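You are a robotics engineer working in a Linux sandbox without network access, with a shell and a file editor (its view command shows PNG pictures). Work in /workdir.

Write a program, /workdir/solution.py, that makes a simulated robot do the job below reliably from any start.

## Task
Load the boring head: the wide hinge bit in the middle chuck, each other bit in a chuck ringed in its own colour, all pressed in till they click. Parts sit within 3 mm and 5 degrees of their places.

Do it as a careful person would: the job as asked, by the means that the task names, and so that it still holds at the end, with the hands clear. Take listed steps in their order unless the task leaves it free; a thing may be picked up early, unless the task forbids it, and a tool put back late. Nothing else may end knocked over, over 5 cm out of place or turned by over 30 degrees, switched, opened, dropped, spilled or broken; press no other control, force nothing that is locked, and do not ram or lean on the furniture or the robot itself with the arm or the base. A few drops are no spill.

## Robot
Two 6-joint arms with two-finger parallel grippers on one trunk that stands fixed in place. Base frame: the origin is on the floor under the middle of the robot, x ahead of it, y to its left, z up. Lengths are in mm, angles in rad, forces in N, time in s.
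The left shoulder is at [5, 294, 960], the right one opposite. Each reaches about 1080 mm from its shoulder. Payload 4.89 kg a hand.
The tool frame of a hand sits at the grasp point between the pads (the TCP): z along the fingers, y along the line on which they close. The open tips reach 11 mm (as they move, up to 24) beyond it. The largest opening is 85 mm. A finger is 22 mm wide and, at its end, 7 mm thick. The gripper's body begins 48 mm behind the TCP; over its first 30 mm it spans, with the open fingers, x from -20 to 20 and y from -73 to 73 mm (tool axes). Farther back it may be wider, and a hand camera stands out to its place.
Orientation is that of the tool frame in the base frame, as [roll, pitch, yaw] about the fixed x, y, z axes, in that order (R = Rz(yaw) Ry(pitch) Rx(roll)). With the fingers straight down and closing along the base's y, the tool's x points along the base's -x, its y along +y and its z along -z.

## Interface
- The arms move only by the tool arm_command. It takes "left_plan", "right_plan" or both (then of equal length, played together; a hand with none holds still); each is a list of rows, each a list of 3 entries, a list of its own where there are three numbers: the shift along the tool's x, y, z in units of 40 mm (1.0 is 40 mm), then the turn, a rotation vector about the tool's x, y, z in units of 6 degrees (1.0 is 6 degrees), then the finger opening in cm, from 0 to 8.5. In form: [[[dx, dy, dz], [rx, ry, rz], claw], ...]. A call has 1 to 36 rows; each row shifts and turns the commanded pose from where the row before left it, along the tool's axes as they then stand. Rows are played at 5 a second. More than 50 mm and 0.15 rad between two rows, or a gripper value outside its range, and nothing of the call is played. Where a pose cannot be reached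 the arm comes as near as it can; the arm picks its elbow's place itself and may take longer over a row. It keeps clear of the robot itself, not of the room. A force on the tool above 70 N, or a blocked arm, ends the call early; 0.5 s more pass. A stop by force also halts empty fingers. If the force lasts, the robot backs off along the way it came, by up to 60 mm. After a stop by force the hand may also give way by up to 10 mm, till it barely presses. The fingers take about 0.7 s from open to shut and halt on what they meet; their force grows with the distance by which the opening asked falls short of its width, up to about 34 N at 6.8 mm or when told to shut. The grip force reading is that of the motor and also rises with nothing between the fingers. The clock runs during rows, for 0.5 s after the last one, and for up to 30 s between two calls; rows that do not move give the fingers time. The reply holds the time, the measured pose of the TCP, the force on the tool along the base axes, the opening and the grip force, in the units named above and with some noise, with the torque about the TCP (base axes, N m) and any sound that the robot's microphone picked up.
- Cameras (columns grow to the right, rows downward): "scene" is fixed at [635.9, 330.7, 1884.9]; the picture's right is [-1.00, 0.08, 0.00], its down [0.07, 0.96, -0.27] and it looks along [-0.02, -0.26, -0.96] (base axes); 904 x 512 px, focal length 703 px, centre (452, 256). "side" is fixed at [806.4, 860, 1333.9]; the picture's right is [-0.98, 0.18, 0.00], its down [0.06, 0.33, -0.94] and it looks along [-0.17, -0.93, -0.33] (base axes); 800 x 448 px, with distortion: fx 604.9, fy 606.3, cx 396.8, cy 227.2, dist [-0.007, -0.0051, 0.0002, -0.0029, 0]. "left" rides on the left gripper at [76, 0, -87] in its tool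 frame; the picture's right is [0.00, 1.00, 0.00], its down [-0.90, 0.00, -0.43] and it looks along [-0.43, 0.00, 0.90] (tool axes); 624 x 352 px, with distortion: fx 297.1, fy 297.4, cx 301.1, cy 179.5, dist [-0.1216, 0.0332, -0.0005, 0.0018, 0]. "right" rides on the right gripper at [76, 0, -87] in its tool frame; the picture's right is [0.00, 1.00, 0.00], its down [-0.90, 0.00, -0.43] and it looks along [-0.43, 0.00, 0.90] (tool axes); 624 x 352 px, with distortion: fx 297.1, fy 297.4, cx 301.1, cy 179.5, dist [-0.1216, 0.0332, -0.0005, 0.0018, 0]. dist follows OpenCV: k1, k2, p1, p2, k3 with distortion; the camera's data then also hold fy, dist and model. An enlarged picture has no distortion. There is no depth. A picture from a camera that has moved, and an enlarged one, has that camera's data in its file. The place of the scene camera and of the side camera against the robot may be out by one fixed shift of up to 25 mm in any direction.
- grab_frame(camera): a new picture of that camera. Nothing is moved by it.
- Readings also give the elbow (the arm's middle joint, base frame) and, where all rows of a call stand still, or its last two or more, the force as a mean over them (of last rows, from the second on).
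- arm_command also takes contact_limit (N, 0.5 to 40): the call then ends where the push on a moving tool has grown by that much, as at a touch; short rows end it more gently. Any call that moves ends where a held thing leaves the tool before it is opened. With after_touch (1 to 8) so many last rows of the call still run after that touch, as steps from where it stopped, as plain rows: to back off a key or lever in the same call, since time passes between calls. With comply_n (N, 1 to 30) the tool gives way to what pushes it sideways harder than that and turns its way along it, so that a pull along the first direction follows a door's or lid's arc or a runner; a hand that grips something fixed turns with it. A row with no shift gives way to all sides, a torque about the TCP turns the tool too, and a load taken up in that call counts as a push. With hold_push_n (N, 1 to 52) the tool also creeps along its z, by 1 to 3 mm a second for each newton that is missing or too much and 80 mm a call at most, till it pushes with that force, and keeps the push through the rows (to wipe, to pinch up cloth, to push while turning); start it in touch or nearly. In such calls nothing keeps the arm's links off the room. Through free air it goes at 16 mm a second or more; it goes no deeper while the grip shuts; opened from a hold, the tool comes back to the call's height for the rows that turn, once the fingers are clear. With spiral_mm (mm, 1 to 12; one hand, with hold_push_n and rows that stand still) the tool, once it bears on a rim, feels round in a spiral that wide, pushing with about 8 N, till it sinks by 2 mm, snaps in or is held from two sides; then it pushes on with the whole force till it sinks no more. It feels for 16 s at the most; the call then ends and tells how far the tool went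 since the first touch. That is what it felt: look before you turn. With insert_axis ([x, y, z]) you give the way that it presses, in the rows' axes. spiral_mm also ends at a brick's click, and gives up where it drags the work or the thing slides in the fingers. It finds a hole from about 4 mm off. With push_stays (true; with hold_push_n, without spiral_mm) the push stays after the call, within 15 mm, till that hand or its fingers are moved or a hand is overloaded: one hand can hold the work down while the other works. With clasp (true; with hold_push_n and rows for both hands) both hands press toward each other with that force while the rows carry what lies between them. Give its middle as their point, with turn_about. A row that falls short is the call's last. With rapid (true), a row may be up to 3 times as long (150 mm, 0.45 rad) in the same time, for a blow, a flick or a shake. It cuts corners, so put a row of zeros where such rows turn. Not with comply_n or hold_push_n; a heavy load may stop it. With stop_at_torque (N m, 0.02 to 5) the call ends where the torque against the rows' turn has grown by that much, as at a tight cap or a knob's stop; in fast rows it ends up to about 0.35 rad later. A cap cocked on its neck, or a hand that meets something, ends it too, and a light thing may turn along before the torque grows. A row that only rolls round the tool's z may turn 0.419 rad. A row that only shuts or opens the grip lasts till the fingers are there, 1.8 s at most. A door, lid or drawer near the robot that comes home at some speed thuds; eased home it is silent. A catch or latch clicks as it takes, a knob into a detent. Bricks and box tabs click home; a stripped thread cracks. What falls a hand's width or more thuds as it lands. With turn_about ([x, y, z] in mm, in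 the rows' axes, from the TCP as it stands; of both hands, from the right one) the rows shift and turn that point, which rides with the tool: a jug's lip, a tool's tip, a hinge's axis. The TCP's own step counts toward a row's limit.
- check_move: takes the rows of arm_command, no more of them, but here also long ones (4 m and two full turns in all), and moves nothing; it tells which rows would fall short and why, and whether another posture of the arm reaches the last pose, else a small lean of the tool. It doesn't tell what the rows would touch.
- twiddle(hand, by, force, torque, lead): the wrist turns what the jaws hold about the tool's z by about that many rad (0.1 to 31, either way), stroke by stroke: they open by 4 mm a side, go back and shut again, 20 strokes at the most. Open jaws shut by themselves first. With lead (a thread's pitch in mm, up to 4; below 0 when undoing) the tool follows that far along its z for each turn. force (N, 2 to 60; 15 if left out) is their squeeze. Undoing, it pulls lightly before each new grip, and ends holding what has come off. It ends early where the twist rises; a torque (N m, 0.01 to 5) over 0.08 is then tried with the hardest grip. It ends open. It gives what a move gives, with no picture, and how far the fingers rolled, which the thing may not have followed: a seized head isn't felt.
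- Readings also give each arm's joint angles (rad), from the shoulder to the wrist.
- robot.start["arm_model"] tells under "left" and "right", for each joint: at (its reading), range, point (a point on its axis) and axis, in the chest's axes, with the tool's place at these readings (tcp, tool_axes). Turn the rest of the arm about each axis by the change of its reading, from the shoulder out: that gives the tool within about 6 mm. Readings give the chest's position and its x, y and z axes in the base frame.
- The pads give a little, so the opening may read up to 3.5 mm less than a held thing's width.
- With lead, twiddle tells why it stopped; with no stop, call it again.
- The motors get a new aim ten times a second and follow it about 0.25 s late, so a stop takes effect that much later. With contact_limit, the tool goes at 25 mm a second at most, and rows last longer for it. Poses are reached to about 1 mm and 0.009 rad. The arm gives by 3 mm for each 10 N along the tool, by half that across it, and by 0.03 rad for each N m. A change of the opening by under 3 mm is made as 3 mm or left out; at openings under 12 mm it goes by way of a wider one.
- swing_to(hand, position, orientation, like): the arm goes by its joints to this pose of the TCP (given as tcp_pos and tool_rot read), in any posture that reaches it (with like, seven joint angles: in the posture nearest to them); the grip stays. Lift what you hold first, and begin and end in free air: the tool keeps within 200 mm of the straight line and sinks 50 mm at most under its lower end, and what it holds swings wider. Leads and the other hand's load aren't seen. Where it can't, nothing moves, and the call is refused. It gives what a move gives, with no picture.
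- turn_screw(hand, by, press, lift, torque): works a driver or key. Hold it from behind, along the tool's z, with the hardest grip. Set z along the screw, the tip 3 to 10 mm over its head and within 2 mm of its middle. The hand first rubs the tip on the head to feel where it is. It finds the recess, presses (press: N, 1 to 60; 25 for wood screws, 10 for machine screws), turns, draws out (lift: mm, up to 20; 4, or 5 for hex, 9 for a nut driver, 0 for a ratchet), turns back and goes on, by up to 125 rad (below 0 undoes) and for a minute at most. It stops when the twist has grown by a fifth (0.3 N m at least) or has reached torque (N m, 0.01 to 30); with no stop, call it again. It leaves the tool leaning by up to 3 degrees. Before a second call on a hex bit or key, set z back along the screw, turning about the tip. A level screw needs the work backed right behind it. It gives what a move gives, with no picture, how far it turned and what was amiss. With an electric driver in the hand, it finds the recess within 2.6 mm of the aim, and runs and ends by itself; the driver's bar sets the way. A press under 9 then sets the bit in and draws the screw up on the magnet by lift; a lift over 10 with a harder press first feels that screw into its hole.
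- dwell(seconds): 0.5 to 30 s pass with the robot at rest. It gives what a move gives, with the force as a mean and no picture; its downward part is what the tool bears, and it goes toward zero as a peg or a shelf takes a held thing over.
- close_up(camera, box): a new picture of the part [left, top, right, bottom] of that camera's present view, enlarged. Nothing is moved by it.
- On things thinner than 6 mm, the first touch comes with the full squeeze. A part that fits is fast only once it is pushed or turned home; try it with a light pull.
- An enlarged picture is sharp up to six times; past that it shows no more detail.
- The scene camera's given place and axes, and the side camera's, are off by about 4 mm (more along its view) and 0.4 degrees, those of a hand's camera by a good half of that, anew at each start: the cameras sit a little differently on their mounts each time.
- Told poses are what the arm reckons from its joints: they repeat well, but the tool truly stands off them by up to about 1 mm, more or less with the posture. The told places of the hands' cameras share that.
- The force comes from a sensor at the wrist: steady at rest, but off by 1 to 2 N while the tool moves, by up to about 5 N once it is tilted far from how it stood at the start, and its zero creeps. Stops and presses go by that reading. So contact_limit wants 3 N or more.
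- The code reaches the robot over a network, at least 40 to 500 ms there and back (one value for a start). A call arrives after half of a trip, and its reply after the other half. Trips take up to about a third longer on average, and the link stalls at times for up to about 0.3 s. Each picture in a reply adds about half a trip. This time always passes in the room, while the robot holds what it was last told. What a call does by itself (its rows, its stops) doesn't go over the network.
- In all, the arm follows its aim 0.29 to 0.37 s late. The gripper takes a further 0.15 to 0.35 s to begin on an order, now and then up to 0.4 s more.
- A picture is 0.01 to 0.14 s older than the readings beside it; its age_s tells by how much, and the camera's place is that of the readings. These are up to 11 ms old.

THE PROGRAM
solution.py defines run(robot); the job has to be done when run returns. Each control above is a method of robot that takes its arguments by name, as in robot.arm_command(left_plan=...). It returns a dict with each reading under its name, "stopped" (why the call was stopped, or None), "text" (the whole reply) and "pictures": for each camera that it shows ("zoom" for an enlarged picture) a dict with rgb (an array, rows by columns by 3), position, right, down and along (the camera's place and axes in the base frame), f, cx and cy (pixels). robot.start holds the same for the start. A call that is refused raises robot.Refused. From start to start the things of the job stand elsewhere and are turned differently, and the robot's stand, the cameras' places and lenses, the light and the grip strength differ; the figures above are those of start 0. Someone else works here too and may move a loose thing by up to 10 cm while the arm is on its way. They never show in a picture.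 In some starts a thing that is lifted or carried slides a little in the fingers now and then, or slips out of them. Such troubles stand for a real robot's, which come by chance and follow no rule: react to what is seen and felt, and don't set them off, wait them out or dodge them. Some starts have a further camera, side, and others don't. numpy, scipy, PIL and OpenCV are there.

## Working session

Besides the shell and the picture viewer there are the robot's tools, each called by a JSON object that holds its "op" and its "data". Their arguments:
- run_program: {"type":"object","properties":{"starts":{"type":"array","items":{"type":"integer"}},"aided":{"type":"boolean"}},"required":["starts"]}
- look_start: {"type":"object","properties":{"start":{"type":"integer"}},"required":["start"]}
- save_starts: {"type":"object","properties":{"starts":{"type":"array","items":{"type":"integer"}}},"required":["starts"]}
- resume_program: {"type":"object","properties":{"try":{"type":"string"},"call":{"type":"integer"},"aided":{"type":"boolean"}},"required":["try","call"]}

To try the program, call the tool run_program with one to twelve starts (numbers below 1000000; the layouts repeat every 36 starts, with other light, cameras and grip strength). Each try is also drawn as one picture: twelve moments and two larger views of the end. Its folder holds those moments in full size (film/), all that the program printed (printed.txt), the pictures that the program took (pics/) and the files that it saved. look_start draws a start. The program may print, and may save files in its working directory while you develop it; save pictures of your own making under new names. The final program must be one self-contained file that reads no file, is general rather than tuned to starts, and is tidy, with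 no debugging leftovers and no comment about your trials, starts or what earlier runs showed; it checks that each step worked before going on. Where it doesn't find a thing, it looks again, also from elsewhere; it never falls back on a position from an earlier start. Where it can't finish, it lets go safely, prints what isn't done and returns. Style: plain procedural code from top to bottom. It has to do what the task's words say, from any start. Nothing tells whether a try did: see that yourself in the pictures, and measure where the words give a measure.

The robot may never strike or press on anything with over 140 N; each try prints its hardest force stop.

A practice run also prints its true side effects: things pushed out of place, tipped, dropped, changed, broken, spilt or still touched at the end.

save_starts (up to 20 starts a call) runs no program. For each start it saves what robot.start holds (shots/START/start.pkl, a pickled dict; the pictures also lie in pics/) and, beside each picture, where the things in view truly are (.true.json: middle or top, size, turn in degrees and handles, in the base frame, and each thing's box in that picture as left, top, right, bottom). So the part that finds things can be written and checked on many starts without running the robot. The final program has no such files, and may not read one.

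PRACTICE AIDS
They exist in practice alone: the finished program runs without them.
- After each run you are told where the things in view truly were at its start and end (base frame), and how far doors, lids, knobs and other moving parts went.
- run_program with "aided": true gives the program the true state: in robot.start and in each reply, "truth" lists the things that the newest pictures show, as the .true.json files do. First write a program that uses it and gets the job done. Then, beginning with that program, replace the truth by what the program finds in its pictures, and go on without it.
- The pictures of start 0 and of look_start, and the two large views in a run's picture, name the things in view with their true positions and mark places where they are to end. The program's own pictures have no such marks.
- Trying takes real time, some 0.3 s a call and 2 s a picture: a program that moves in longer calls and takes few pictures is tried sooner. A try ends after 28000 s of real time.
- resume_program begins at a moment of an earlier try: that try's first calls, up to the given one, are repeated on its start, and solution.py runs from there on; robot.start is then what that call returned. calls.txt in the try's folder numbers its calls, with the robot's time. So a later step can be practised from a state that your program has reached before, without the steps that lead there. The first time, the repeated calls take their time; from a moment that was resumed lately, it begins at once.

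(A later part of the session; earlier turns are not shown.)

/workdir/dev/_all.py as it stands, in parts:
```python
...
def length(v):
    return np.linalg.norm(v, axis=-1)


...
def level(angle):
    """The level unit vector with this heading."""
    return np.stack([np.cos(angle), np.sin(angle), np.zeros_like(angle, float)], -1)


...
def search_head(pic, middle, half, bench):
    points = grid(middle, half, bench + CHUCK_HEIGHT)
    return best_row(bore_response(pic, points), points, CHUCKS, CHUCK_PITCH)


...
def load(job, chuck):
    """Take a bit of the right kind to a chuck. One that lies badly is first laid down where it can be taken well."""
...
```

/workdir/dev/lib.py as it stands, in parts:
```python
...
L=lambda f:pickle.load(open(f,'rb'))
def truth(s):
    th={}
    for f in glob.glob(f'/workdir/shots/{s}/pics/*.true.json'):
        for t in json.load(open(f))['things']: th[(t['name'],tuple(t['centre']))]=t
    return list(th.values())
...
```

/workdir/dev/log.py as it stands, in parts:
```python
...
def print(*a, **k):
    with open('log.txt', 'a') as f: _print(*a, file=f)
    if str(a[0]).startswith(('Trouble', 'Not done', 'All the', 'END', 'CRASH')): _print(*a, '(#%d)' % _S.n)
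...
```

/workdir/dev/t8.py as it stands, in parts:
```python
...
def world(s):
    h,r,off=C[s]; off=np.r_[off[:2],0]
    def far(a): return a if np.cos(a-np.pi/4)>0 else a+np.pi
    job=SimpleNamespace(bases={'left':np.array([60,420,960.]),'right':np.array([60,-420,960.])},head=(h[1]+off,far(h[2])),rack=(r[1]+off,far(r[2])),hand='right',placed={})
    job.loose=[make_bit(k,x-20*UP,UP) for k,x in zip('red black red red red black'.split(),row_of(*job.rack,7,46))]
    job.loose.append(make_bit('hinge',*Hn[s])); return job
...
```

```bash
cd /workdir; grep -v "   lying" runs/023_start108/log.txt | sed -n '/LOAD 3/,$p' | cut -c1-200 | head -90; python3 dev/stat.py 23
```

```text
LOAD 3 call 177 real 519
   #178 t359 l rows 28 at [ 400.2  448.3 1261.5] az-168/t0 err [ 0.2 -1.2  1.5] F [0.7 0.2 0.4] w 22.4/0  
   rack #180 [801.6  84.1 931.6] 51.57 share 0.96 ooooooo []
RACK (array([801.6,  84.1, 931.6]), np.float64(0.9000746729076267)) []
   fit #183 hinge share 0.78 foot [937.1 295.6 906.7] moved [0.3 0.2 0.5] turned 3.1 head -135 slope 10.2 
PLAN left w12 axis [0. 1. 0.] pick az-70/t23 -4.3 total -18.0 to [1011.   253.3  906.3] h120
   #185 t386 l rows 28 at [ 867.7  291.9 1025.8] az-70/t23 err [-0.1  0.1 -0.8] F [ 1.   0.  -0.3] w 51.5/0  
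   fit #186 hinge share 0.73 foot [939.1 295.5 904.4] moved [ 2.  -0.1 -2.3] turned 1.2 head -135 slope 11.4 
   fit #186 hinge share 0.71 foot [939.2 295.6 905.1] moved [ 2.9  2.  -1.1] turned 3.2 head -135 slope 11.3 
   #187 t389 l rows 7 at [874.7 280.4 986.2] az-70/t25 err [0.4 0.5 0.1] F [ 1.5 -0.2 -0.2] w 26.4/0  
   #188 t392 l rows 8 at [881.1 261.3 945. ] az-70/t25 err [ 0.2 -0.3 -0.5] F [ 0.9  0.  -0.6] w 26.4/0 contact_limit 
   #189 t394 l rows 0 at [881.1 261.3 945.2] az-70/t25 err  F [ 0.9 -0.5  0.4] w 12.0/33  
   #190 t396 l rows 4 at [881.  261.4 969.9] az-70/t25 err [-0.1  0.1 -0.3] F [ 0.9 -1.1 -1.6] w 12.0/33  
   #191 t400 l rows 25 at [939.6 290.  972.6] az23/t18 err [-29.9 -14.6  -1.4] F [ 0.3  0.9 -1.4] w 0.0/27  stopped in row 16 (left hand): the held thing left the tool
Trouble: the bit is not in the fingers
   #192 t401 l rows 4 at [ 926.7  284.  1015.5] az23/t18 err [ 0.  -0.6  0.1] F [ 0.3  0.3 -1. ] w 0.0/27  
   #193 t407 l rows 26 at [ 400.8  450.5 1260.1] az141/t0 err [0.8 1.  0.1] F [ 0.6  0.3 -0.7] w 0.0/27  
LOAD 3 call 193 real 629
   rack #195 [801.6  84.2 931.6] 51.58 share 0.95 ooooooo []
RACK (array([801.6,  84.2, 931.6]), np.float64(0.9003186763928339)) []
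   fit #198 hinge share 0.23 foot [1031.   246.2  906.2] moved [-0.1 -4.1 -0. ] turned 5.9 head -174 slope 10.7 
   fit #199 hinge share 0.17 foot [1136.5  -86.7  906.4] moved [4.  1.1 0.2] turned 5.2 head -11 slope 11.9 
   fit #200 hinge share 0.10 foot [1143.6  -62.9  905.5] moved [-1.3  2.  -0.7] turned 2.0 head -58 slope 11.4 
   fit #201 hinge share 0.12 foot [ 939.9 -276.6  906.8] moved [ 1.5 -4.   0.5] turned 4.2 head -38 slope 10.5 
   #202 t424 l rows 23 at [ 732.3   73.  1119.7] az-16/t15 err [-0.5  0.2  0.6] F [0.7 0.5 0.2] w 84.8/0  
   fit #204 hinge share 0.17 foot [ 982.5 -134.6  906.3] moved [-4.5 -0.4  0.1] turned 2.2 head 146 slope 9.7 
   #205 t430 l rows 10 at [ 823.8  159.2 1119.4] az-10/t15 err [-0.  -0.   0.3] F [ 0.9  0.  -0.8] w 84.8/0  
   fit #207 hinge share 0.16 foot [1032.7  245.9  906.3] moved [ 2.  -3.8  0.1] turned 5.5 head -174 slope 10.4 
   fit #208 hinge share 0.12 foot [994.  -33.7 906.8] moved [-0.3  0.6  0.5] turned 0.4 head -6 slope 10.3 
   fit #209 hinge share 0.05 foot [1014.5  335.3  907.5] moved [4.3 0.3 1.2] turned 1.6 head -73 slope 9.9 
   #210 t438 l rows 23 at [ 399.3  448.1 1259.9] az-42/t0 err [-0.7 -1.4 -0.1] F [ 1.2 -0.1  0.2] w 84.8/0  
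   #211 t443 r rows 22 at [ 641.9  -55.3 1118.7] az20/t15 err [-0.4  0.5 -0.4] F [ 0.1 -0.5  0.6] w 85.1/0  
   fit #213 hinge share 0.20 foot [845.7 -84.4 962. ] moved [3.  0.2 0.7] turned 2.7 head 153 slope 10.0 
   fit #214 hinge share 0.07 foot [ 812.1 -185.2  905.3] moved [-1.7  1.7 -0.9] turned 1.2 head 83 slope 11.2 
   fit #215 hinge share 0.17 foot [ 561.2 -108.8  905.8] moved [-0.8 -1.1 -0.4] turned 4.1 head 70 slope 10.3 
   fit #216 hinge share 0.35 foot [636.6 -84.  905.8] moved [-2.2 -4.  -0.5] turned 6.2 head -48 slope 11.1 
   #217 t452 r rows 22 at [ 399.3 -448.8 1260.5] az-164/t0 err [-0.7  0.5  0.5] F [-0.2 -0.2 -0.3] w 85.1/0  
   #218 t457 l rows 25 at [ 842.3  113.7 1093.9] az-14/t30 err [-0.5  0.8 -2.9] F [ 0.8 -0.3 -1.4] w 84.8/0  
   fit #220 hinge share 0.19 foot [1068.3  133.7  907.1] moved [ 2.6 -0.8  0.8] turned 0.8 head -54 slope 10.0 
   fit #221 hinge share 0.20 foot [1122.3   27.8  905.2] moved [ 1.3  5.4 -1. ] turned 3.0 head 141 slope 11.7 
   fit #222 hinge share 0.16 foot [1138.5   40.4  905.6] moved [-2.6 -2.2 -0.7] turned 1.0 head 132 slope 9.8 
   fit #223 hinge share 0.72 foot [1024.9  245.5  904.2] moved [-8.   1.6 -2. ] turned 0.3 head -174 slope 10.5 
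PLAN left w35 axis [-0.8  0.  -0.6] pick az3/t30 -8.1 total -12.8 
   #224 t466 l rows 25 at [ 400.6  451.1 1259.3] az90/t0 err [ 0.6  1.6 -0.7] F [0.7 0.  0.3] w 84.8/0  
PLAN left w35 axis [ 0.8  0.  -0.6] pick az6/t25 -4.2 total -17.8 to [1022.4  270.   906.3] h140
   #226 t480 l rows 33 at [ 890.6  236.6 1025.2] az3/t29 err [1.4 0.7 0.8] F [ 0.7  0.5 -1.1] w 73.9/0  
   fit #227 hinge share 0.72 foot [1024.9  246.   904.3] moved [-0.   0.5  0.1] turned 0.5 head -174 slope 10.0 
   fit #227 hinge share 0.74 foot [1024.4  246.1  905.9] moved [-2.8 -3.7 -0.3] turned 6.1 head -174 slope 10.2 
   #228 t484 l rows 8 at [925.3 237.5 969.5] az4/t30 err [0.4 0.2 0.5] F [ 0.3  0.7 -1.5] w 48.8/0  
   #229 t487 l rows 8 at [947.4 239.1 929.7] az3/t30 err [ 0.1  0.6 -0.3] F [ 0.5  0.2 -0.8] w 48.8/0 contact_limit 
   #230 t489 l rows 0 at [947.4 239.2 929.7] az3/t30 err  F [ 0.6  0.6 -0.5] w 0.0/27  
   #231 t491 l rows 0 at [947.4 239.1 929.7] az3/t30 err  F [ 0.2  0.9 -0.7] w 49.3/0  
   #232 t493 l rows 4 at [925.1 238.1 967.8] az3/t30 err [ 0.3  0.2 -0.8] F [ 0.1  0.6 -1. ] w 49.6/0  
Trouble: the fingers did not close on the hinge bit
   #233 t495 l rows 4 at [ 902.3  236.6 1007. ] az3/t30 err [-0.2 -0.3  0.3] F [ 0.4  0.5 -1. ] w 49.3/0  
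   #234 t502 l rows 33 at [ 400.4  450.6 1260.7] az90/t0 err [0.4 1.1 0.7] F [ 0.2  0.3 -0.2] w 49.3/0  
LOAD 3 call 234 real 757
   rack #236 [801.6  84.2 931.6] 51.58 share 0.96 ooooooo []
RACK (array([801.6,  84.2, 931.6]), np.float64(0.9002409220132396)) []
   fit #239 hinge share 0.74 foot [972.1 105.3 906.1] moved [-2.5  3.2 -0.1] turned 4.1 head 110 slope 10.3 
PLAN left w35 axis [-0.9  0.  -0.5] pick az-71/t20 -7.6 total -14.0 
PLAN left w12 axis [0. 1. 0.] pick az44/t24 -5.1 total -19.4 to [669.5 -71.8 906.3] h120
   #241 t524 l rows 27 at [ 936.1  208.  1027.6] az-72/t20 err [ 0.6 -0.4  1. ] F [ 1.1 -1.  -0.4] w 68.5/0  
   fit #242 hinge share 0.68 foot [973.3 105.4 906.1] moved [ 1.2  0.1 -0. ] turned 0.3 head 110 slope 10.0 
   fit #242 hinge share 0.68 foot [973.3 105.4 906.7] moved [1.1 0.4 0.4] turned 1.9 head 110 slope 9.9 
   #243 t527 l rows 7 at [942.5 190.9 973. ] az-70/t20 err [-0.2 -0.1 -0.6] F [ 0.8 -0.5  0.2] w 43.2/0  
   #244 t530 l rows 8 at [947.1 176.5 931.6] az-70/t20 err [-0.7  0.1  0.3] F [ 1.3 -0.2  0.3] w 43.2/0 contact_limit 
   #245 t532 l rows 0 at [947.3 176.5 930.7] az-70/t20 err  F [ 1.4 -0.4  0.5] w 33.6/33  
   #246 t534 l rows 4 at [947.5 176.8 956.1] az-70/t20 err [0.2 0.3 0.4] F [ 1.1 -0.5 -1.5] w 33.6/33  
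   #247 t542 l rows 29 at [ 845.1  -12.7 1101.4] az35/t60 err [-0.7  0.4  0.9] F [ 0.1  1.8 -3.9] w 33.6/33  
   fit #248 hinge share 0.60 foot [ 854.1   -5.8 1022.1] moved [-0.5  0.8 -0.4] turned 0.3 head -33 slope 89.6 
   fit #248 hinge share 0.68 foot [ 855.5   -4.1 1022.5] moved [0.8 2.4 0. ] turned 0.9 head -30 slope 88.9 
   fit #248 hinge share 0.47 foot [ 854.4   -5.2 1010.6] moved [-0.2  1.3 -1.9] turned 0.4 head -30 slope 89.5 
   fit #248 hinge share 0.30 foot [858.2  -2.9 999. ] moved [ 3.6  3.7 -3.5] turned 1.7 head -124 slope 88.4 
   fit #248 hinge share 0.31 foot [853.4  -5.2 998.4] moved [-1.2  1.3  5.9] turned 0.7 head -21 slope 89.1 
   fit #248 hinge share 0.48 foot [ 855.2   -4.7 1026.4] moved [ 0.5  1.9 -6. ] turned 1.4 head 8 slope 88.4 
   fit #248 hinge share 0.45 foot [ 867.9    3.8 1025.3] moved [1.2 1.9 1.4] turned 0.7 head -143 slope 77.5 
   fit #248 hinge share 0.40 foot [ 867.5    4.  1013.2] moved [-0.9  0.8 -1. ] turned 0.6 head -141 slope 78.2 
   fit #248 hinge share 0.30 foot [ 867.7    4.3 1006.1] moved [-2.3 -0.   1.7] turned 0.5 head -142 slope 78.4 
   fit #248 hinge share 0.31 foot [865.2   2.7 998.9] moved [-6.5 -2.9  4.3] turned 3.8 head -140 slope 81.9 
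   fit #248 hinge share 0.28 foot [ 865.3    1.4 1037.6] moved [0.3 0.7 3.9] turned 0.3 head -144 slope 77.9 
   fit #248 hinge share 0.59 foot [ 847.4   -9.9 1024.2] moved [4.8 5.2 0.2] turned 4.4 head 29 slope 82.1 
   fit #248 hinge share 0.32 foot [ 845.5  -12.2 1010.3] moved [ 4.7  4.  -4. ] turned 4.2 head 31 slope 82.0 
   fit #248 hinge share 0.30 foot [ 836.   -19.3 1006.8] moved [-3.1 -1.9  2.4] turned 3.2 head 35 slope 74.6 
   fit #248 hinge share 0.33 foot [837.9 -18.4 997.5] moved [0.6 0.2 2.8] turned 0.1 head 35 slope 77.9 
   fit #248 hinge share 0.58 foot [ 846.5  -10.5 1024.4] moved [ 2.2  3.3 -9.4] turned 3.2 head 30 slope 80.9 
   fit #248 hinge share 0.41 foot [ 875.9    9.1 1026.9] moved [-2.4 -1.  -1.6] turned 2.9 head -145 slope 69.0 
   fit #248 hinge share 0.35 foot [ 875.8    9.9 1012. ] moved [-5.8 -2.5 -7.4] turned 4.1 head -143 slope 70.2 
   fit #248 hinge share 0.30 foot [ 879.    12.1 1010.3] moved [-5.9 -2.7  0.1] turned 3.7 head -143 slope 69.8 
   fit #248 hinge share 0.25 foot [ 885.3   16.1 1005.3] moved [-2.9 -1.   4.2] turned 1.4 head -143 slope 67.4 
100 grip 35 F 18 rim 0000001 stops #168 | low  | many  | bad 
101 grip 0 F 16 rim 0100010 stops #170 | low  | many [(94, 46, 0.62, [0.0, 0.0, 0.0], 0), (182, 46, 0.64, [0.0, 0.0, 0.0], 0)] | bad 
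102 grip 24 F 16 rim 0100110 stops #177 | low  | many [(46, 46, 0.59, [0.0, 0.0, 0.0], 0), (116, 46, 0.58, [0.0, 0.0, 0.0], 0)] | bad 
103 grip 42 F 34 rim 11100001 stops #172 | low  | many  | bad 
104 grip 32 F 15 rim 0000010 stops #166 | low  | many  | bad 
105 grip 32 F 16 rim 0000000 stops #165 | low  | many  | bad 
106 grip 41 F 17 rim 0100011 stops | low [(157, 0.29), (158, 0.22), (159, 0.22), (162, 0.17), (163, 0.34), (166, 0.19), (167, 0.12), (168, 0.12), (169, 0.16), (172, 0.09), (173, 0.17), (174, 0.1), (175, 0.1), (178, 0.45), (179, 0.16), (180, 0.09), (181, 0.16)] | many  | bad 
107 grip 26 F 15 rim 0000001 stops #165 | low  | many  | bad 
108 grip 33 F 27 rim 010110001 stops #191 | low [(17, 0.54), (198, 0.23), (199, 0.17), (200, 0.1), (201, 0.12), (204, 0.17), (207, 0.16), (208, 0.12), (209, 0.05), (213, 0.2), (214, 0.07), (215, 0.17), (216, 0.35), (220, 0.19), (221, 0.2), (222, 0.16)] | many [(46, 5, 0.67, [0.0, 0.0, 0.0], 0), (136, 46, 0.59, [0.0, 0.0, 0.0], 0), (248, 46, 0.68, [0.0, 0.0, 0.0], 0)] | bad 
109 grip 40 F 31 rim 11011000 stops | low [(168, 0.35), (171, 0.22), (174, 0.16), (178, 0.06), (179, 0.07), (183, 0.14), (184, 0.11), (188, 0.26), (189, 0.16), (190, 0.05), (191, 0.11), (194, 0.12), (195, 0.25), (196, 0.11), (197, 0.23), (198, 0.22), (201, 0.1), (202, 0.12), (203, 0.07), (204, 0.07), (205, 0.14), (209, 0.15), (210, 0.1), (211, 0.13), (218, 0.38), (221, 0.27), (224, 0.19), (228, 0.21), (229, 0.07), (230, 0.07), (234, 0.14), (238, 0.31), (239, 0.13), (240, 0.12), (243, 0.12), (244, 0.24), (245, 0.21), (248, 0.07), (249, 0.11), (250, 0.07), (251, 0.1), (252, 0.09), (256, 0.13), (257, 0.09)] | many  | bad 
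110 grip 38 F 17 rim 0100100 stops | low  | many  | bad 
111 grip 28 F 14 rim 0110011 stops #172 | low  | many [(185, 46, 0.78, [0.0, 0.0, 0.0], 0)] | bad 
```

{"op": "save_starts", "data": {"starts": [218,219,220,221,222,223,224,225,226,227,228,229,230,231,232,233,234,235,236,237]}}

```text
shots/218: start.pkl, pics/000_scene.true.json, pics/000_right.true.json, pics/000_left.true.json, pics/000_side.true.json
shots/219: start.pkl, pics/000_scene.true.json, pics/000_right.true.json, pics/000_left.true.json, pics/000_side.true.json
shots/220: start.pkl, pics/000_scene.true.json, pics/000_right.true.json, pics/000_left.true.json, pics/000_side.true.json
shots/221: start.pkl, pics/000_scene.true.json, pics/000_right.true.json, pics/000_left.true.json, pics/000_side.true.json
shots/222: start.pkl, pics/000_scene.true.json, pics/000_right.true.json, pics/000_left.true.json, pics/000_side.true.json
shots/223: start.pkl, pics/000_scene.true.json, pics/000_right.true.json, pics/000_left.true.json, pics/000_side.true.json
shots/224: start.pkl, pics/000_scene.true.json, pics/000_right.true.json, pics/000_left.true.json, pics/000_side.true.json
shots/225: start.pkl, pics/000_scene.true.json, pics/000_right.true.json, pics/000_left.true.json, pics/000_side.true.json
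shots/226: start.pkl, pics/000_scene.true.json, pics/000_right.true.json, pics/000_left.true.json, pics/000_side.true.json
shots/227: start.pkl, pics/000_scene.true.json, pics/000_right.true.json, pics/000_left.true.json, pics/000_side.true.json
shots/228: start.pkl, pics/000_scene.true.json, pics/000_right.true.json, pics/000_left.true.json, pics/000_side.true.json
shots/229: start.pkl, pics/000_scene.true.json, pics/000_right.true.json, pics/000_left.true.json, pics/000_side.true.json
shots/230: start.pkl, pics/000_scene.true.json, pics/000_right.true.json, pics/000_left.true.json, pics/000_side.true.json
shots/231: start.pkl, pics/000_scene.true.json, pics/000_right.true.json, pics/000_left.true.json, pics/000_side.true.json
shots/232: start.pkl, pics/000_scene.true.json, pics/000_right.true.json, pics/000_left.true.json, pics/000_side.true.json
shots/233: start.pkl, pics/000_scene.true.json, pics/000_right.true.json, pics/000_left.true.json, pics/000_side.true.json
shots/234: start.pkl, pics/000_scene.true.json, pics/000_right.true.json, pics/000_left.true.json, pics/000_side.true.json
shots/235: start.pkl, pics/000_scene.true.json, pics/000_right.true.json, pics/000_left.true.json, pics/000_side.true.json
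shots/236: start.pkl, pics/000_scene.true.json, pics/000_right.true.json, pics/000_left.true.json, pics/000_side.true.json
shots/237: start.pkl, pics/000_scene.true.json, pics/000_right.true.json, pics/000_left.true.json, pics/000_side.true.json
```

{"op": "save_starts", "data": {"starts": [238,239,240,241,242,243,244,245,246,247,248,249,250,251,252,253,254,255,256,257]}}

```text
shots/238: start.pkl, pics/000_scene.true.json, pics/000_right.true.json, pics/000_left.true.json, pics/000_side.true.json
shots/239: start.pkl, pics/000_scene.true.json, pics/000_right.true.json, pics/000_left.true.json, pics/000_side.true.json
shots/240: start.pkl, pics/000_scene.true.json, pics/000_right.true.json, pics/000_left.true.json, pics/000_side.true.json
shots/241: start.pkl, pics/000_scene.true.json, pics/000_right.true.json, pics/000_left.true.json, pics/000_side.true.json
shots/242: start.pkl, pics/000_scene.true.json, pics/000_right.true.json, pics/000_left.true.json, pics/000_side.true.json
shots/243: start.pkl, pics/000_scene.true.json, pics/000_right.true.json, pics/000_left.true.json, pics/000_side.true.json
shots/244: start.pkl, pics/000_scene.true.json, pics/000_right.true.json, pics/000_left.true.json, pics/000_side.true.json
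shots/245: start.pkl, pics/000_scene.true.json, pics/000_right.true.json, pics/000_left.true.json, pics/000_side.true.json
shots/246: start.pkl, pics/000_scene.true.json, pics/000_right.true.json, pics/000_left.true.json, pics/000_side.true.json
shots/247: start.pkl, pics/000_scene.true.json, pics/000_right.true.json, pics/000_left.true.json, pics/000_side.true.json
shots/248: start.pkl, pics/000_scene.true.json, pics/000_right.true.json, pics/000_left.true.json, pics/000_side.true.json
shots/249: start.pkl, pics/000_scene.true.json, pics/000_right.true.json, pics/000_left.true.json, pics/000_side.true.json
shots/250: start.pkl, pics/000_scene.true.json, pics/000_right.true.json, pics/000_left.true.json, pics/000_side.true.json
shots/251: start.pkl, pics/000_scene.true.json, pics/000_right.true.json, pics/000_left.true.json, pics/000_side.true.json
shots/252: start.pkl, pics/000_scene.true.json, pics/000_right.true.json, pics/000_left.true.json, pics/000_side.true.json
shots/253: start.pkl, pics/000_scene.true.json, pics/000_right.true.json, pics/000_left.true.json, pics/000_side.true.json
shots/254: start.pkl, pics/000_scene.true.json, pics/000_right.true.json, pics/000_left.true.json, pics/000_side.true.json
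shots/255: start.pkl, pics/000_scene.true.json, pics/000_right.true.json, pics/000_left.true.json, pics/000_side.true.json
shots/256: start.pkl, pics/000_scene.true.json, pics/000_right.true.json, pics/000_left.true.json, pics/000_side.true.json
shots/257: start.pkl, pics/000_scene.true.json, pics/000_right.true.json, pics/000_left.true.json, pics/000_side.true.json
```

{"op": "save_starts", "data": {"starts": [258,259,260,261,262,263,264,265,266,267,268,269,270,271,272,273,274,275,276,277]}}

```text
shots/258: start.pkl, pics/000_scene.true.json, pics/000_right.true.json, pics/000_left.true.json, pics/000_side.true.json
shots/259: start.pkl, pics/000_scene.true.json, pics/000_right.true.json, pics/000_left.true.json, pics/000_side.true.json
shots/260: start.pkl, pics/000_scene.true.json, pics/000_right.true.json, pics/000_left.true.json, pics/000_side.true.json
shots/261: start.pkl, pics/000_scene.true.json, pics/000_right.true.json, pics/000_left.true.json, pics/000_side.true.json
shots/262: start.pkl, pics/000_scene.true.json, pics/000_right.true.json, pics/000_left.true.json, pics/000_side.true.json
shots/263: start.pkl, pics/000_scene.true.json, pics/000_right.true.json, pics/000_left.true.json, pics/000_side.true.json
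shots/264: start.pkl, pics/000_scene.true.json, pics/000_right.true.json, pics/000_left.true.json, pics/000_side.true.json
shots/265: start.pkl, pics/000_scene.true.json, pics/000_right.true.json, pics/000_left.true.json, pics/000_side.true.json
shots/266: start.pkl, pics/000_scene.true.json, pics/000_right.true.json, pics/000_left.true.json, pics/000_side.true.json
shots/267: start.pkl, pics/000_scene.true.json, pics/000_right.true.json, pics/000_left.true.json, pics/000_side.true.json
shots/268: start.pkl, pics/000_scene.true.json, pics/000_right.true.json, pics/000_left.true.json, pics/000_side.true.json
shots/269: start.pkl, pics/000_scene.true.json, pics/000_right.true.json, pics/000_left.true.json, pics/000_side.true.json
shots/270: start.pkl, pics/000_scene.true.json, pics/000_right.true.json, pics/000_left.true.json, pics/000_side.true.json
shots/271: start.pkl, pics/000_scene.true.json, pics/000_right.true.json, pics/000_left.true.json, pics/000_side.true.json
shots/272: start.pkl, pics/000_scene.true.json, pics/000_right.true.json, pics/000_left.true.json, pics/000_side.true.json
shots/273: start.pkl, pics/000_scene.true.json, pics/000_right.true.json, pics/000_left.true.json, pics/000_side.true.json
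shots/274: start.pkl, pics/000_scene.true.json, pics/000_right.true.json, pics/000_left.true.json, pics/000_side.true.json
shots/275: start.pkl, pics/000_scene.true.json, pics/000_right.true.json, pics/000_left.true.json, pics/000_side.true.json
shots/276: start.pkl, pics/000_scene.true.json, pics/000_right.true.json, pics/000_left.true.json, pics/000_side.true.json
shots/277: start.pkl, pics/000_scene.true.json, pics/000_right.true.json, pics/000_left.true.json, pics/000_side.true.json
```

{"op": "save_starts", "data": {"starts": [278,279,280,281,282,283,284,285,286,287,288,289,290,291,292,293,294,295,296,297]}}

```text
shots/278: start.pkl, pics/000_scene.true.json, pics/000_right.true.json, pics/000_left.true.json, pics/000_side.true.json
shots/279: start.pkl, pics/000_scene.true.json, pics/000_right.true.json, pics/000_left.true.json, pics/000_side.true.json
shots/280: start.pkl, pics/000_scene.true.json, pics/000_right.true.json, pics/000_left.true.json, pics/000_side.true.json
shots/281: start.pkl, pics/000_scene.true.json, pics/000_right.true.json, pics/000_left.true.json, pics/000_side.true.json
shots/282: start.pkl, pics/000_scene.true.json, pics/000_right.true.json, pics/000_left.true.json, pics/000_side.true.json
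shots/283: start.pkl, pics/000_scene.true.json, pics/000_right.true.json, pics/000_left.true.json, pics/000_side.true.json
shots/284: start.pkl, pics/000_scene.true.json, pics/000_right.true.json, pics/000_left.true.json, pics/000_side.true.json
shots/285: start.pkl, pics/000_scene.true.json, pics/000_right.true.json, pics/000_left.true.json, pics/000_side.true.json
shots/286: start.pkl, pics/000_scene.true.json, pics/000_right.true.json, pics/000_left.true.json, pics/000_side.true.json
shots/287: start.pkl, pics/000_scene.true.json, pics/000_right.true.json, pics/000_left.true.json, pics/000_side.true.json
shots/288: start.pkl, pics/000_scene.true.json, pics/000_right.true.json, pics/000_left.true.json, pics/000_side.true.json
shots/289: start.pkl, pics/000_scene.true.json, pics/000_right.true.json, pics/000_left.true.json, pics/000_side.true.json
shots/290: start.pkl, pics/000_scene.true.json, pics/000_right.true.json, pics/000_left.true.json, pics/000_side.true.json
shots/291: start.pkl, pics/000_scene.true.json, pics/000_right.true.json, pics/000_left.true.json, pics/000_side.true.json
shots/292: start.pkl, pics/000_scene.true.json, pics/000_right.true.json, pics/000_left.true.json, pics/000_side.true.json
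shots/293: start.pkl, pics/000_scene.true.json, pics/000_right.true.json, pics/000_left.true.json, pics/000_side.true.json
shots/294: start.pkl, pics/000_scene.true.json, pics/000_right.true.json, pics/000_left.true.json, pics/000_side.true.json
shots/295: start.pkl, pics/000_scene.true.json, pics/000_right.true.json, pics/000_left.true.json, pics/000_side.true.json
shots/296: start.pkl, pics/000_scene.true.json, pics/000_right.true.json, pics/000_left.true.json, pics/000_side.true.json
shots/297: start.pkl, pics/000_scene.true.json, pics/000_right.true.json, pics/000_left.true.json, pics/000_side.true.json
```

```bash
cd /workdir; grep -v "   lying" runs/023_start106/log.txt | sed -n '/LOAD 3/,$p' | cut -c1-180 | grep -v "share 0.[012]" | head -40; python3 -c "
import json
for t in json.load(open('shots/109/pics/000_scene.true.json'))['things']: print(t)
" | cut -c1-300; ls shots | wc -l; cat dev/t24.py
```

```text
LOAD 3 call 151 real 450
   #152 t351 l rows 25 at [ 400.5  449.1 1258.9] az-13/t0 err [ 0.7 -0.2 -1.1] F [-0.4  0.2  0.4] w 22.4/0  
   rack #154 [751.3 197.1 930.1] 46.61 share 0.95 ooooooo []
RACK (array([751.3, 197.1, 930.1]), np.float64(0.8135651708634918)) []
   #160 t373 l rows 21 at [ 695.   134.9 1124.3] az-16/t5 err [-0.4  0.  -1.2] F [-1.1  0.1  0.1] w 85.0/0  
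   fit #163 hinge share 0.34 foot [860.4 218.9 904.8] moved [ 0.2 -2.  -0.1] turned 5.7 head -66 slope 9.2 
   #164 t381 l rows 9 at [ 752.1  225.2 1118.3] az-5/t15 err [-0.5  0.1  0.6] F [-1.6  0.6  0.2] w 85.0/0  
   #170 t391 l rows 13 at [ 605.3   47.6 1125.2] az-27/t5 err [ 0.1  0.2 -0.3] F [-0.4  0.3  0.2] w 85.0/0  
   #176 t400 l rows 14 at [ 817.2  165.5 1118.7] az-11/t15 err [ 0.2 -1.3  1. ] F [-1.2  0.5  0.1] w 85.0/0  
   fit #178 hinge share 0.45 foot [904.4 154.8 904.2] moved [-9.8 -8.2 -0.6] turned 13.7 head 130 slope 11.4 
PLAN left w35 axis [-0.8  0.  -0.6] pick az-51/t29 -4.4 total -8.9 
   #182 t414 l rows 28 at [ 822.1  254.6 1025.1] az-50/t29 err [-0.1  0.7 -0. ] F [-0.8  0.2 -0.8] w 74.5/0  
   fit #183 hinge share 0.62 foot [901.2 151.5 910.5] moved [-3.2 -3.3  6.3] turned 8.0 head 126 slope 4.2 
   fit #183 hinge share 0.64 foot [901.1 151.6 910.9] moved [2.2 1.3 6.1] turned 6.1 head 126 slope 4.6 
   #184 t418 l rows 8 at [838.7 237.1 964. ] az-55/t35 err [-0.5  0.2 -0. ] F [-1.   0.7 -1. ] w 49.3/0  
   #185 t422 l rows 8 at [853.9 215.6 927.1] az-55/t35 err [-0.2  0.  -0.2] F [-0.6  0.1 -1. ] w 49.3/0 contact_limit 
   #186 t424 l rows 0 at [854.1 215.6 927.2] az-55/t35 err  F [-0.5 -0.2 -1. ] w 33.6/41  
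   #187 t426 l rows 4 at [854.1 215.5 951.9] az-55/t35 err [ 0.  -0.1 -0.3] F [-1.   0.  -3.1] w 33.6/41  
   #188 t436 l rows 36 at [ 776.5   59.1 1101.2] az30/t50 err [-0.5 -0.3  0.5] F [-3.9  0.9  0.5] w 33.6/41  
   fit #189 hinge share 0.64 foot [ 785.2   63.2 1023.7] moved [ 0.3 -0.6  3.1] turned 0.1 head 68 slope 89.8 
   fit #189 hinge share 0.72 foot [ 786.9   64.1 1023. ] moved [2.1 0.3 2.4] turned 0.7 head 172 slope 89.5 
   #190 t441 l rows 9 at [ 777.6   59.1 1067.7] az35/t50 err [ 0.5 -0.   0.1] F [-3.3  0.4  1.1] w 33.6/41 contact_limit 
   #191 t442 l rows 0 at [ 777.6   59.1 1067.8] az35/t50 err  F [-3.4  0.3  1.1] w 33.6/41  
   #192 t445 l rows 5 at [ 775.9   58.9 1065.8] az35/t51 err [-1.7 -0.2  8.5] F [-4.3  1.  16.1] w 33.6/41  
   #193 t448 l rows 7 at [ 777.3   60.4 1065.8] az34/t51 err [0.2 0.7 0. ] F [-3.7  0.2 16.1] w 33.6/41  
   #194 t451 l rows 7 at [ 775.9   58.4 1059.1] az35/t51 err [ 1.  -0.3 -6.7] F [-2.9  0.2  5.6] w 33.6/41  
   #195 t453 l rows 1 at [ 776.    58.2 1054.9] az35/t51 err [-0.  -0.2 -0.7] F [-1.6  0.3  4.3] w 33.6/40  
   #196 t455 l rows 1 at [ 776.3   58.2 1053.1] az35/t50 err [-0.2  0.   0.5] F [-4.3  0.3  5.1] w 33.6/41  
   #197 t456 l rows 1 at [ 776.1   58.2 1053.1] az35/t51 err [0.1 0.2 0.2] F [-2.9  0.8  5.2] w 33.6/41  
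   fit #198 hinge share 0.74 foot [787.3  64.4 974.6] moved [ 1.8  0.3 -1.1] turned 1.0 head -166 slope 89.0 
   #199 t460 l rows 0 at [ 776.1   58.2 1053.1] az35/t51 err  F [-3.   0.5  2.2] w 48.6/0  
   #200 t463 l rows 5 at [ 776.3   58.2 1088.3] az35/t51 err [ 0.2  0.  -1.1] F [-3.5  0.3  1.5] w 48.6/0  
   #201 t465 l rows 0 at [ 776.3   58.2 1088.2] az35/t51 err  F [-3.5  0.5  1.6] w 12.9/0  
   #202 t466 l rows 2 at [ 776.    58.3 1081.3] az35/t50 err [ 0.2  1.  -0.1] F [-3.5  0.5  1.8] w 12.9/0  
   #203 t468 l rows 0 at [ 776.1   58.3 1081.4] az35/t50 err  F [-3.4  0.8  2.1] w 12.9/0  
   #204 t470 l rows 1 at [ 776.1   58.3 1077.4] az35/t50 err [ 0.   0.  -0.5] F [-3.6  0.7  2.1] w 12.9/0  
   #205 t472 l rows 1 at [ 775.7   57.9 1076.1] az35/t50 err [-0.3 -0.4  2.2] F [-3.1  0.3  5.9] w 12.9/0  
   #206 t474 l rows 1 at [ 775.7   57.8 1075.6] az35/t51 err [-0.1  0.   3. ] F [-3.   0.2  9.9] w 12.9/0  
   #207 t476 l rows 1 at [ 775.3   57.7 1074.6] az35/t51 err [-0.5  0.1  2.5] F [-2.7  0.8 14.4] w 12.9/0  
   #208 t478 l rows 1 at [ 776.5   58.  1069.4] az35/t51 err [ 1.   0.3 -1.7] F [-2.9  1.5 12.4] w 12.9/0  heard: snap
{'name': 'red dowel bit', 'centre': [711.0, 97.0, 949.0], 'size': [18.0, 18.0, 79.0], 'yaw': -43.0, 'tilt': 0, 'foot_top_z': [910.0, 989.0], 'box': [441, 402, 453, 415]}
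{'name': 'black dowel bit', 'centre': [617.0, -4.0, 949.0], 'size': [18.0, 18.0, 79.0], 'yaw': -43.0, 'tilt': 0, 'foot_top_z': [910.0, 989.0], 'box': [445, 310, 457, 324]}
{'name': 'red dowel bit', 'centre': [680.0, 63.0, 949.0], 'size': [18.0, 18.0, 79.0], 'yaw': -43.0, 'tilt': 0, 'foot_top_z': [910.0, 989.0], 'box': [442, 371, 454, 384]}
{'name': 'hinge bit', 'centre': [838.0, 87.0, 915.0], 'size': [35.0, 35.0, 78.0], 'yaw': -52.0, 'tilt': 84, 'foot_top_z': [894.0, 936.0], 'box': [354, 450, 407, 477]}
{'name': 'red dowel bit', 'centre': [586.0, -37.0, 949.0], 'size': [18.0, 18.0, 79.0], 'yaw': -43.0, 'tilt': 0, 'foot_top_z': [910.0, 989.0], 'box': [447, 280, 458, 296]}
{'name': 'black dowel bit', 'centre': [743.0, 131.0, 949.0], 'size': [18.0, 18.0, 79.0], 'yaw': -43.0, 'tilt': 0, 'foot_top_z': [910.0, 989.0], 'box': [439, 434, 451, 447]}
{'name': 'red dowel bit', 'centre': [649.0, 30.0, 949.0], 'size': [18.0, 18.0, 79.0], 'yaw': -43.0, 'tilt': 0, 'foot_top_z': [910.0, 989.0], 'box': [444, 341, 456, 354]}
{'name': 'bit block', 'centre': [680.0, 63.0, 915.0], 'size': [330.0, 50.0, 30.0], 'yaw': -133.0, 'tilt': 0, 'foot_top_z': [900.0, 930.0], 'box': [426, 273, 469, 493]}
136
__name__='x'; exec(open('/workdir/dev/t20.py').read())
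import re
_conv=np.convolve
def conv(a,*k):
    global LAST; LAST=(a,_conv(a,*k)); return LAST[1]
np.convolve=conv
_ramp=ramp
def ramp(v,a,b):
    global TI
    if a==0.055: TI=v
    return _ramp(v,a,b)
D=sorted(glob.glob('runs/015_*')+glob.glob('runs/02[012]_*'))[int(sys.argv[1])::2]
for d in D:
    run=d[5:]; ns=[int(x) for x in re.findall(r'rack #(\d+)',open(d+'/log.txt').read())]
    out=[]
    for n in (ns[0],ns[-1]):
        job=J(run,n); p=PP(run,n-1)
        if p['position'][2]<1700: continue
        s,r,k=search_rack(p,job.head[0],380,bench_of(job)); w=np.sort(LAST[1]); f=LAST[1].argmax()
        out.append('%.2f m%.2f in%.3f out%.3f %s'%(s,w[-1]-w[-2],TI[f:f+7].max(),min(TI[max(f-1,0)],TI[min(f+7,10)]),''.join(x[0] if x else '.' for x in k)))
    print(run[9:],' | '.join(out),flush=True)
```

```bash
cd /workdir; cat > dev/t28.py <<'E'
__name__='x'; exec(open('/workdir/dev/t8.py').read())
def one(s):
    st=L(f'shots/{s}/start.pkl'); pic=st['pictures']['scene']; T=truth(s)
    sc,*head=search_head(pic,np.array([750.,0,0]),400,900.)
    D=sorted([t for t in T if 'dowel' in t['name']],key=lambda t:t['centre'][0]+t['centre'][1])
    H=[t for t in T if 'hinge' in t['name']]
    return s,sc,head,D,H,[t for t in T if 'bit' not in t['name']]
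from multiprocessing import Pool
sys.modules['__main__'].one=one; one.__module__='__main__'
with Pool(2) as p: R=p.map(one,[106,109]+list(range(200,298)))
pickle.dump(R,open('dev/more.pkl','wb'))
E
time python3 dev/t28.py; cat > dev/t29.py <<'E'
__name__='x'; exec(open('/workdir/dev/t8.py').read())
R=L('dev/more.pkl'); out=[]
for s,sc,head,D,H,O in R:
    w=world(s%36); d=head[0]-w.head[0]
    if not H: out.append('%d no hinge truth'%s); continue
    h=H[0]; c=np.array(h['centre'])-w.head[0]; 
    out.append('%d %.2f d%2.0f n%d al%4.0f ac%4.0f z%.0f t%d'%(s,sc,length(d),len(D),c@level(np.pi/4),c@level(3*np.pi/4),h['centre'][2],h['tilt']))
for i in range(0,len(out),4): print(' | '.join(out[i:i+4]))
E
python3 dev/t29.py
```

```text
106 0.99 d13 n6 al 151 ac  18 z914 t85 | 109 1.00 d12 n6 al 153 ac  30 z915 t84 | 200 1.00 d13 n6 al 199 ac 118 z912 t80 | 201 1.00 d 3 n6 al 236 ac 110 z912 t80
202 1.00 d15 n6 al 236 ac 150 z912 t80 | 203 0.99 d16 n6 al 208 ac 113 z912 t80 | 204 0.99 d20 n6 al 139 ac 147 z912 t80 | 205 0.98 d22 n6 al 191 ac  66 z912 t80
206 0.99 d16 n6 al 191 ac 148 z912 t80 | 207 1.00 d10 n6 al  78 ac  64 z912 t80 | 208 0.97 d12 n6 al 198 ac  31 z912 t80 | 209 0.99 d 9 n6 al 164 ac 133 z912 t80
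210 0.99 d12 n6 al 260 ac 134 z912 t80 | 211 1.00 d17 n6 al  61 ac  51 z912 t80 | 212 0.99 d15 n6 al 213 ac 159 z912 t80 | 213 0.99 d 6 n6 al 208 ac   8 z912 t80
214 1.00 d29 n6 al 151 ac  18 z914 t85 | 215 0.99 d14 n6 al 102 ac  48 z912 t80 | 216 1.00 d15 n6 al 233 ac 156 z912 t80 | 217 0.99 d15 n6 al 153 ac  30 z915 t84
218 0.99 d23 n6 al 213 ac  69 z912 t80 | 219 0.99 d16 n6 al 279 ac  81 z912 t80 | 220 0.99 d12 n6 al 154 ac  64 z912 t80 | 221 1.00 d 4 n6 al 213 ac  95 z912 t80
222 0.98 d21 n6 al 213 ac 114 z912 t80 | 223 0.99 d26 n6 al 269 ac 159 z912 t80 | 224 1.00 d14 n6 al 240 ac 145 z912 t80 | 225 1.00 d12 n6 al 257 ac 102 z912 t80
226 0.99 d19 n6 al 211 ac 107 z912 t80 | 227 1.00 d21 n6 al 220 ac 163 z912 t80 | 228 1.00 d10 n6 al 124 ac  54 z912 t80 | 229 0.99 d 1 n6 al  53 ac  70 z912 t80
230 0.99 d16 n6 al 288 ac 132 z912 t80 | 231 1.00 d 4 n6 al 219 ac  82 z912 t80 | 232 0.97 d10 n6 al 102 ac  51 z912 t80 | 233 1.00 d10 n6 al 214 ac  73 z912 t80
234 0.99 d22 n6 al 228 ac  60 z912 t80 | 235 1.00 d13 n6 al 101 ac  66 z912 t80 | 236 1.00 d 9 n6 al 199 ac 118 z912 t80 | 237 0.99 d 6 n6 al 237 ac 111 z912 t80
238 1.00 d 5 n6 al 237 ac 151 z912 t80 | 239 0.97 d12 n6 al 208 ac 113 z912 t80 | 240 1.00 d 3 n6 al 139 ac 146 z912 t80 | 241 0.99 d11 n6 al 192 ac  67 z912 t80
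242 1.00 d 9 n6 al 191 ac 148 z912 t80 | 243 0.98 d22 n6 al  78 ac  64 z912 t80 | 244 0.98 d 9 n6 al 198 ac  31 z912 t80 | 245 0.95 d12 n6 al 164 ac 133 z912 t80
246 0.99 d 7 n6 al 260 ac 134 z912 t80 | 247 0.99 d 9 n6 al  61 ac  51 z912 t80 | 248 0.94 d16 n6 al 213 ac 159 z912 t80 | 249 1.00 d14 n6 al 208 ac   8 z912 t80
250 0.99 d 9 n6 al 151 ac  18 z914 t85 | 251 0.99 d15 n6 al 102 ac  48 z912 t80 | 252 0.99 d22 n6 al 233 ac 156 z912 t80 | 253 0.99 d16 n6 al 153 ac  30 z915 t84
254 1.00 d 5 n6 al 213 ac  69 z912 t80 | 255 0.98 d24 n6 al 279 ac  81 z912 t80 | 256 0.99 d17 n6 al 154 ac  64 z912 t80 | 257 0.98 d20 n6 al 213 ac  95 z912 t80
258 0.99 d 9 n6 al 213 ac 114 z912 t80 | 259 0.99 d13 n6 al 270 ac 160 z912 t80 | 260 1.00 d 3 n6 al 239 ac 144 z912 t80 | 261 1.00 d15 n6 al 257 ac 102 z912 t80
262 1.00 d 4 n6 al 211 ac 107 z912 t80 | 263 0.96 d16 n6 al 220 ac 163 z912 t80 | 264 1.00 d 6 n6 al 124 ac  54 z912 t80 | 265 1.00 d 8 n6 al  53 ac  70 z912 t80
266 0.99 d15 n6 al 288 ac 134 z912 t80 | 267 0.99 d15 n6 al 218 ac  81 z912 t80 | 268 0.99 d 7 n6 al 102 ac  51 z912 t80 | 269 0.99 d11 n6 al 214 ac  72 z912 t80
270 1.00 d16 n6 al 228 ac  60 z912 t80 | 271 0.99 d18 n6 al 102 ac  66 z912 t80 | 272 1.00 d13 n6 al 199 ac 118 z912 t80 | 273 1.00 d 7 n6 al 237 ac 111 z912 t80
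274 0.98 d14 n6 al 236 ac 150 z912 t80 | 275 0.99 d11 n6 al 208 ac 113 z912 t80 | 276 1.00 d13 n6 al 139 ac 147 z912 t80 | 277 0.99 d14 n6 al 192 ac  67 z912 t80
278 1.00 d 3 n6 al 191 ac 148 z912 t80 | 279 0.98 d11 n6 al  78 ac  64 z912 t80 | 280 1.00 d11 n6 al 198 ac  31 z912 t80 | 281 1.00 d10 n6 al 164 ac 133 z912 t80
282 0.98 d26 n6 al 260 ac 134 z912 t80 | 283 0.99 d13 n6 al  61 ac  51 z912 t80 | 284 0.99 d 9 n6 al 213 ac 159 z912 t80 | 285 0.98 d13 n6 al 208 ac   8 z912 t80
286 0.99 d40 n6 al 151 ac  18 z914 t85 | 287 1.00 d17 n6 al 102 ac  48 z912 t80 | 288 1.00 d 9 n6 al 233 ac 156 z912 t80 | 289 0.98 d11 n6 al 153 ac  30 z915 t84
290 1.00 d 7 n6 al 213 ac  69 z912 t80 | 291 0.99 d 4 n6 al 279 ac  81 z912 t80 | 292 0.99 d 8 n6 al 155 ac  64 z912 t80 | 293 0.97 d11 n6 al 213 ac  95 z912 t80
294 1.00 d14 n6 al 213 ac 114 z912 t80 | 295 0.98 d17 n6 al 269 ac 159 z912 t80 | 296 1.00 d13 n6 al 240 ac 145 z912 t80 | 297 0.87 d13 n6 al 257 ac 102 z912 t80
real	1m22.264s
user	2m37.119s
sys	0m3.751s
```

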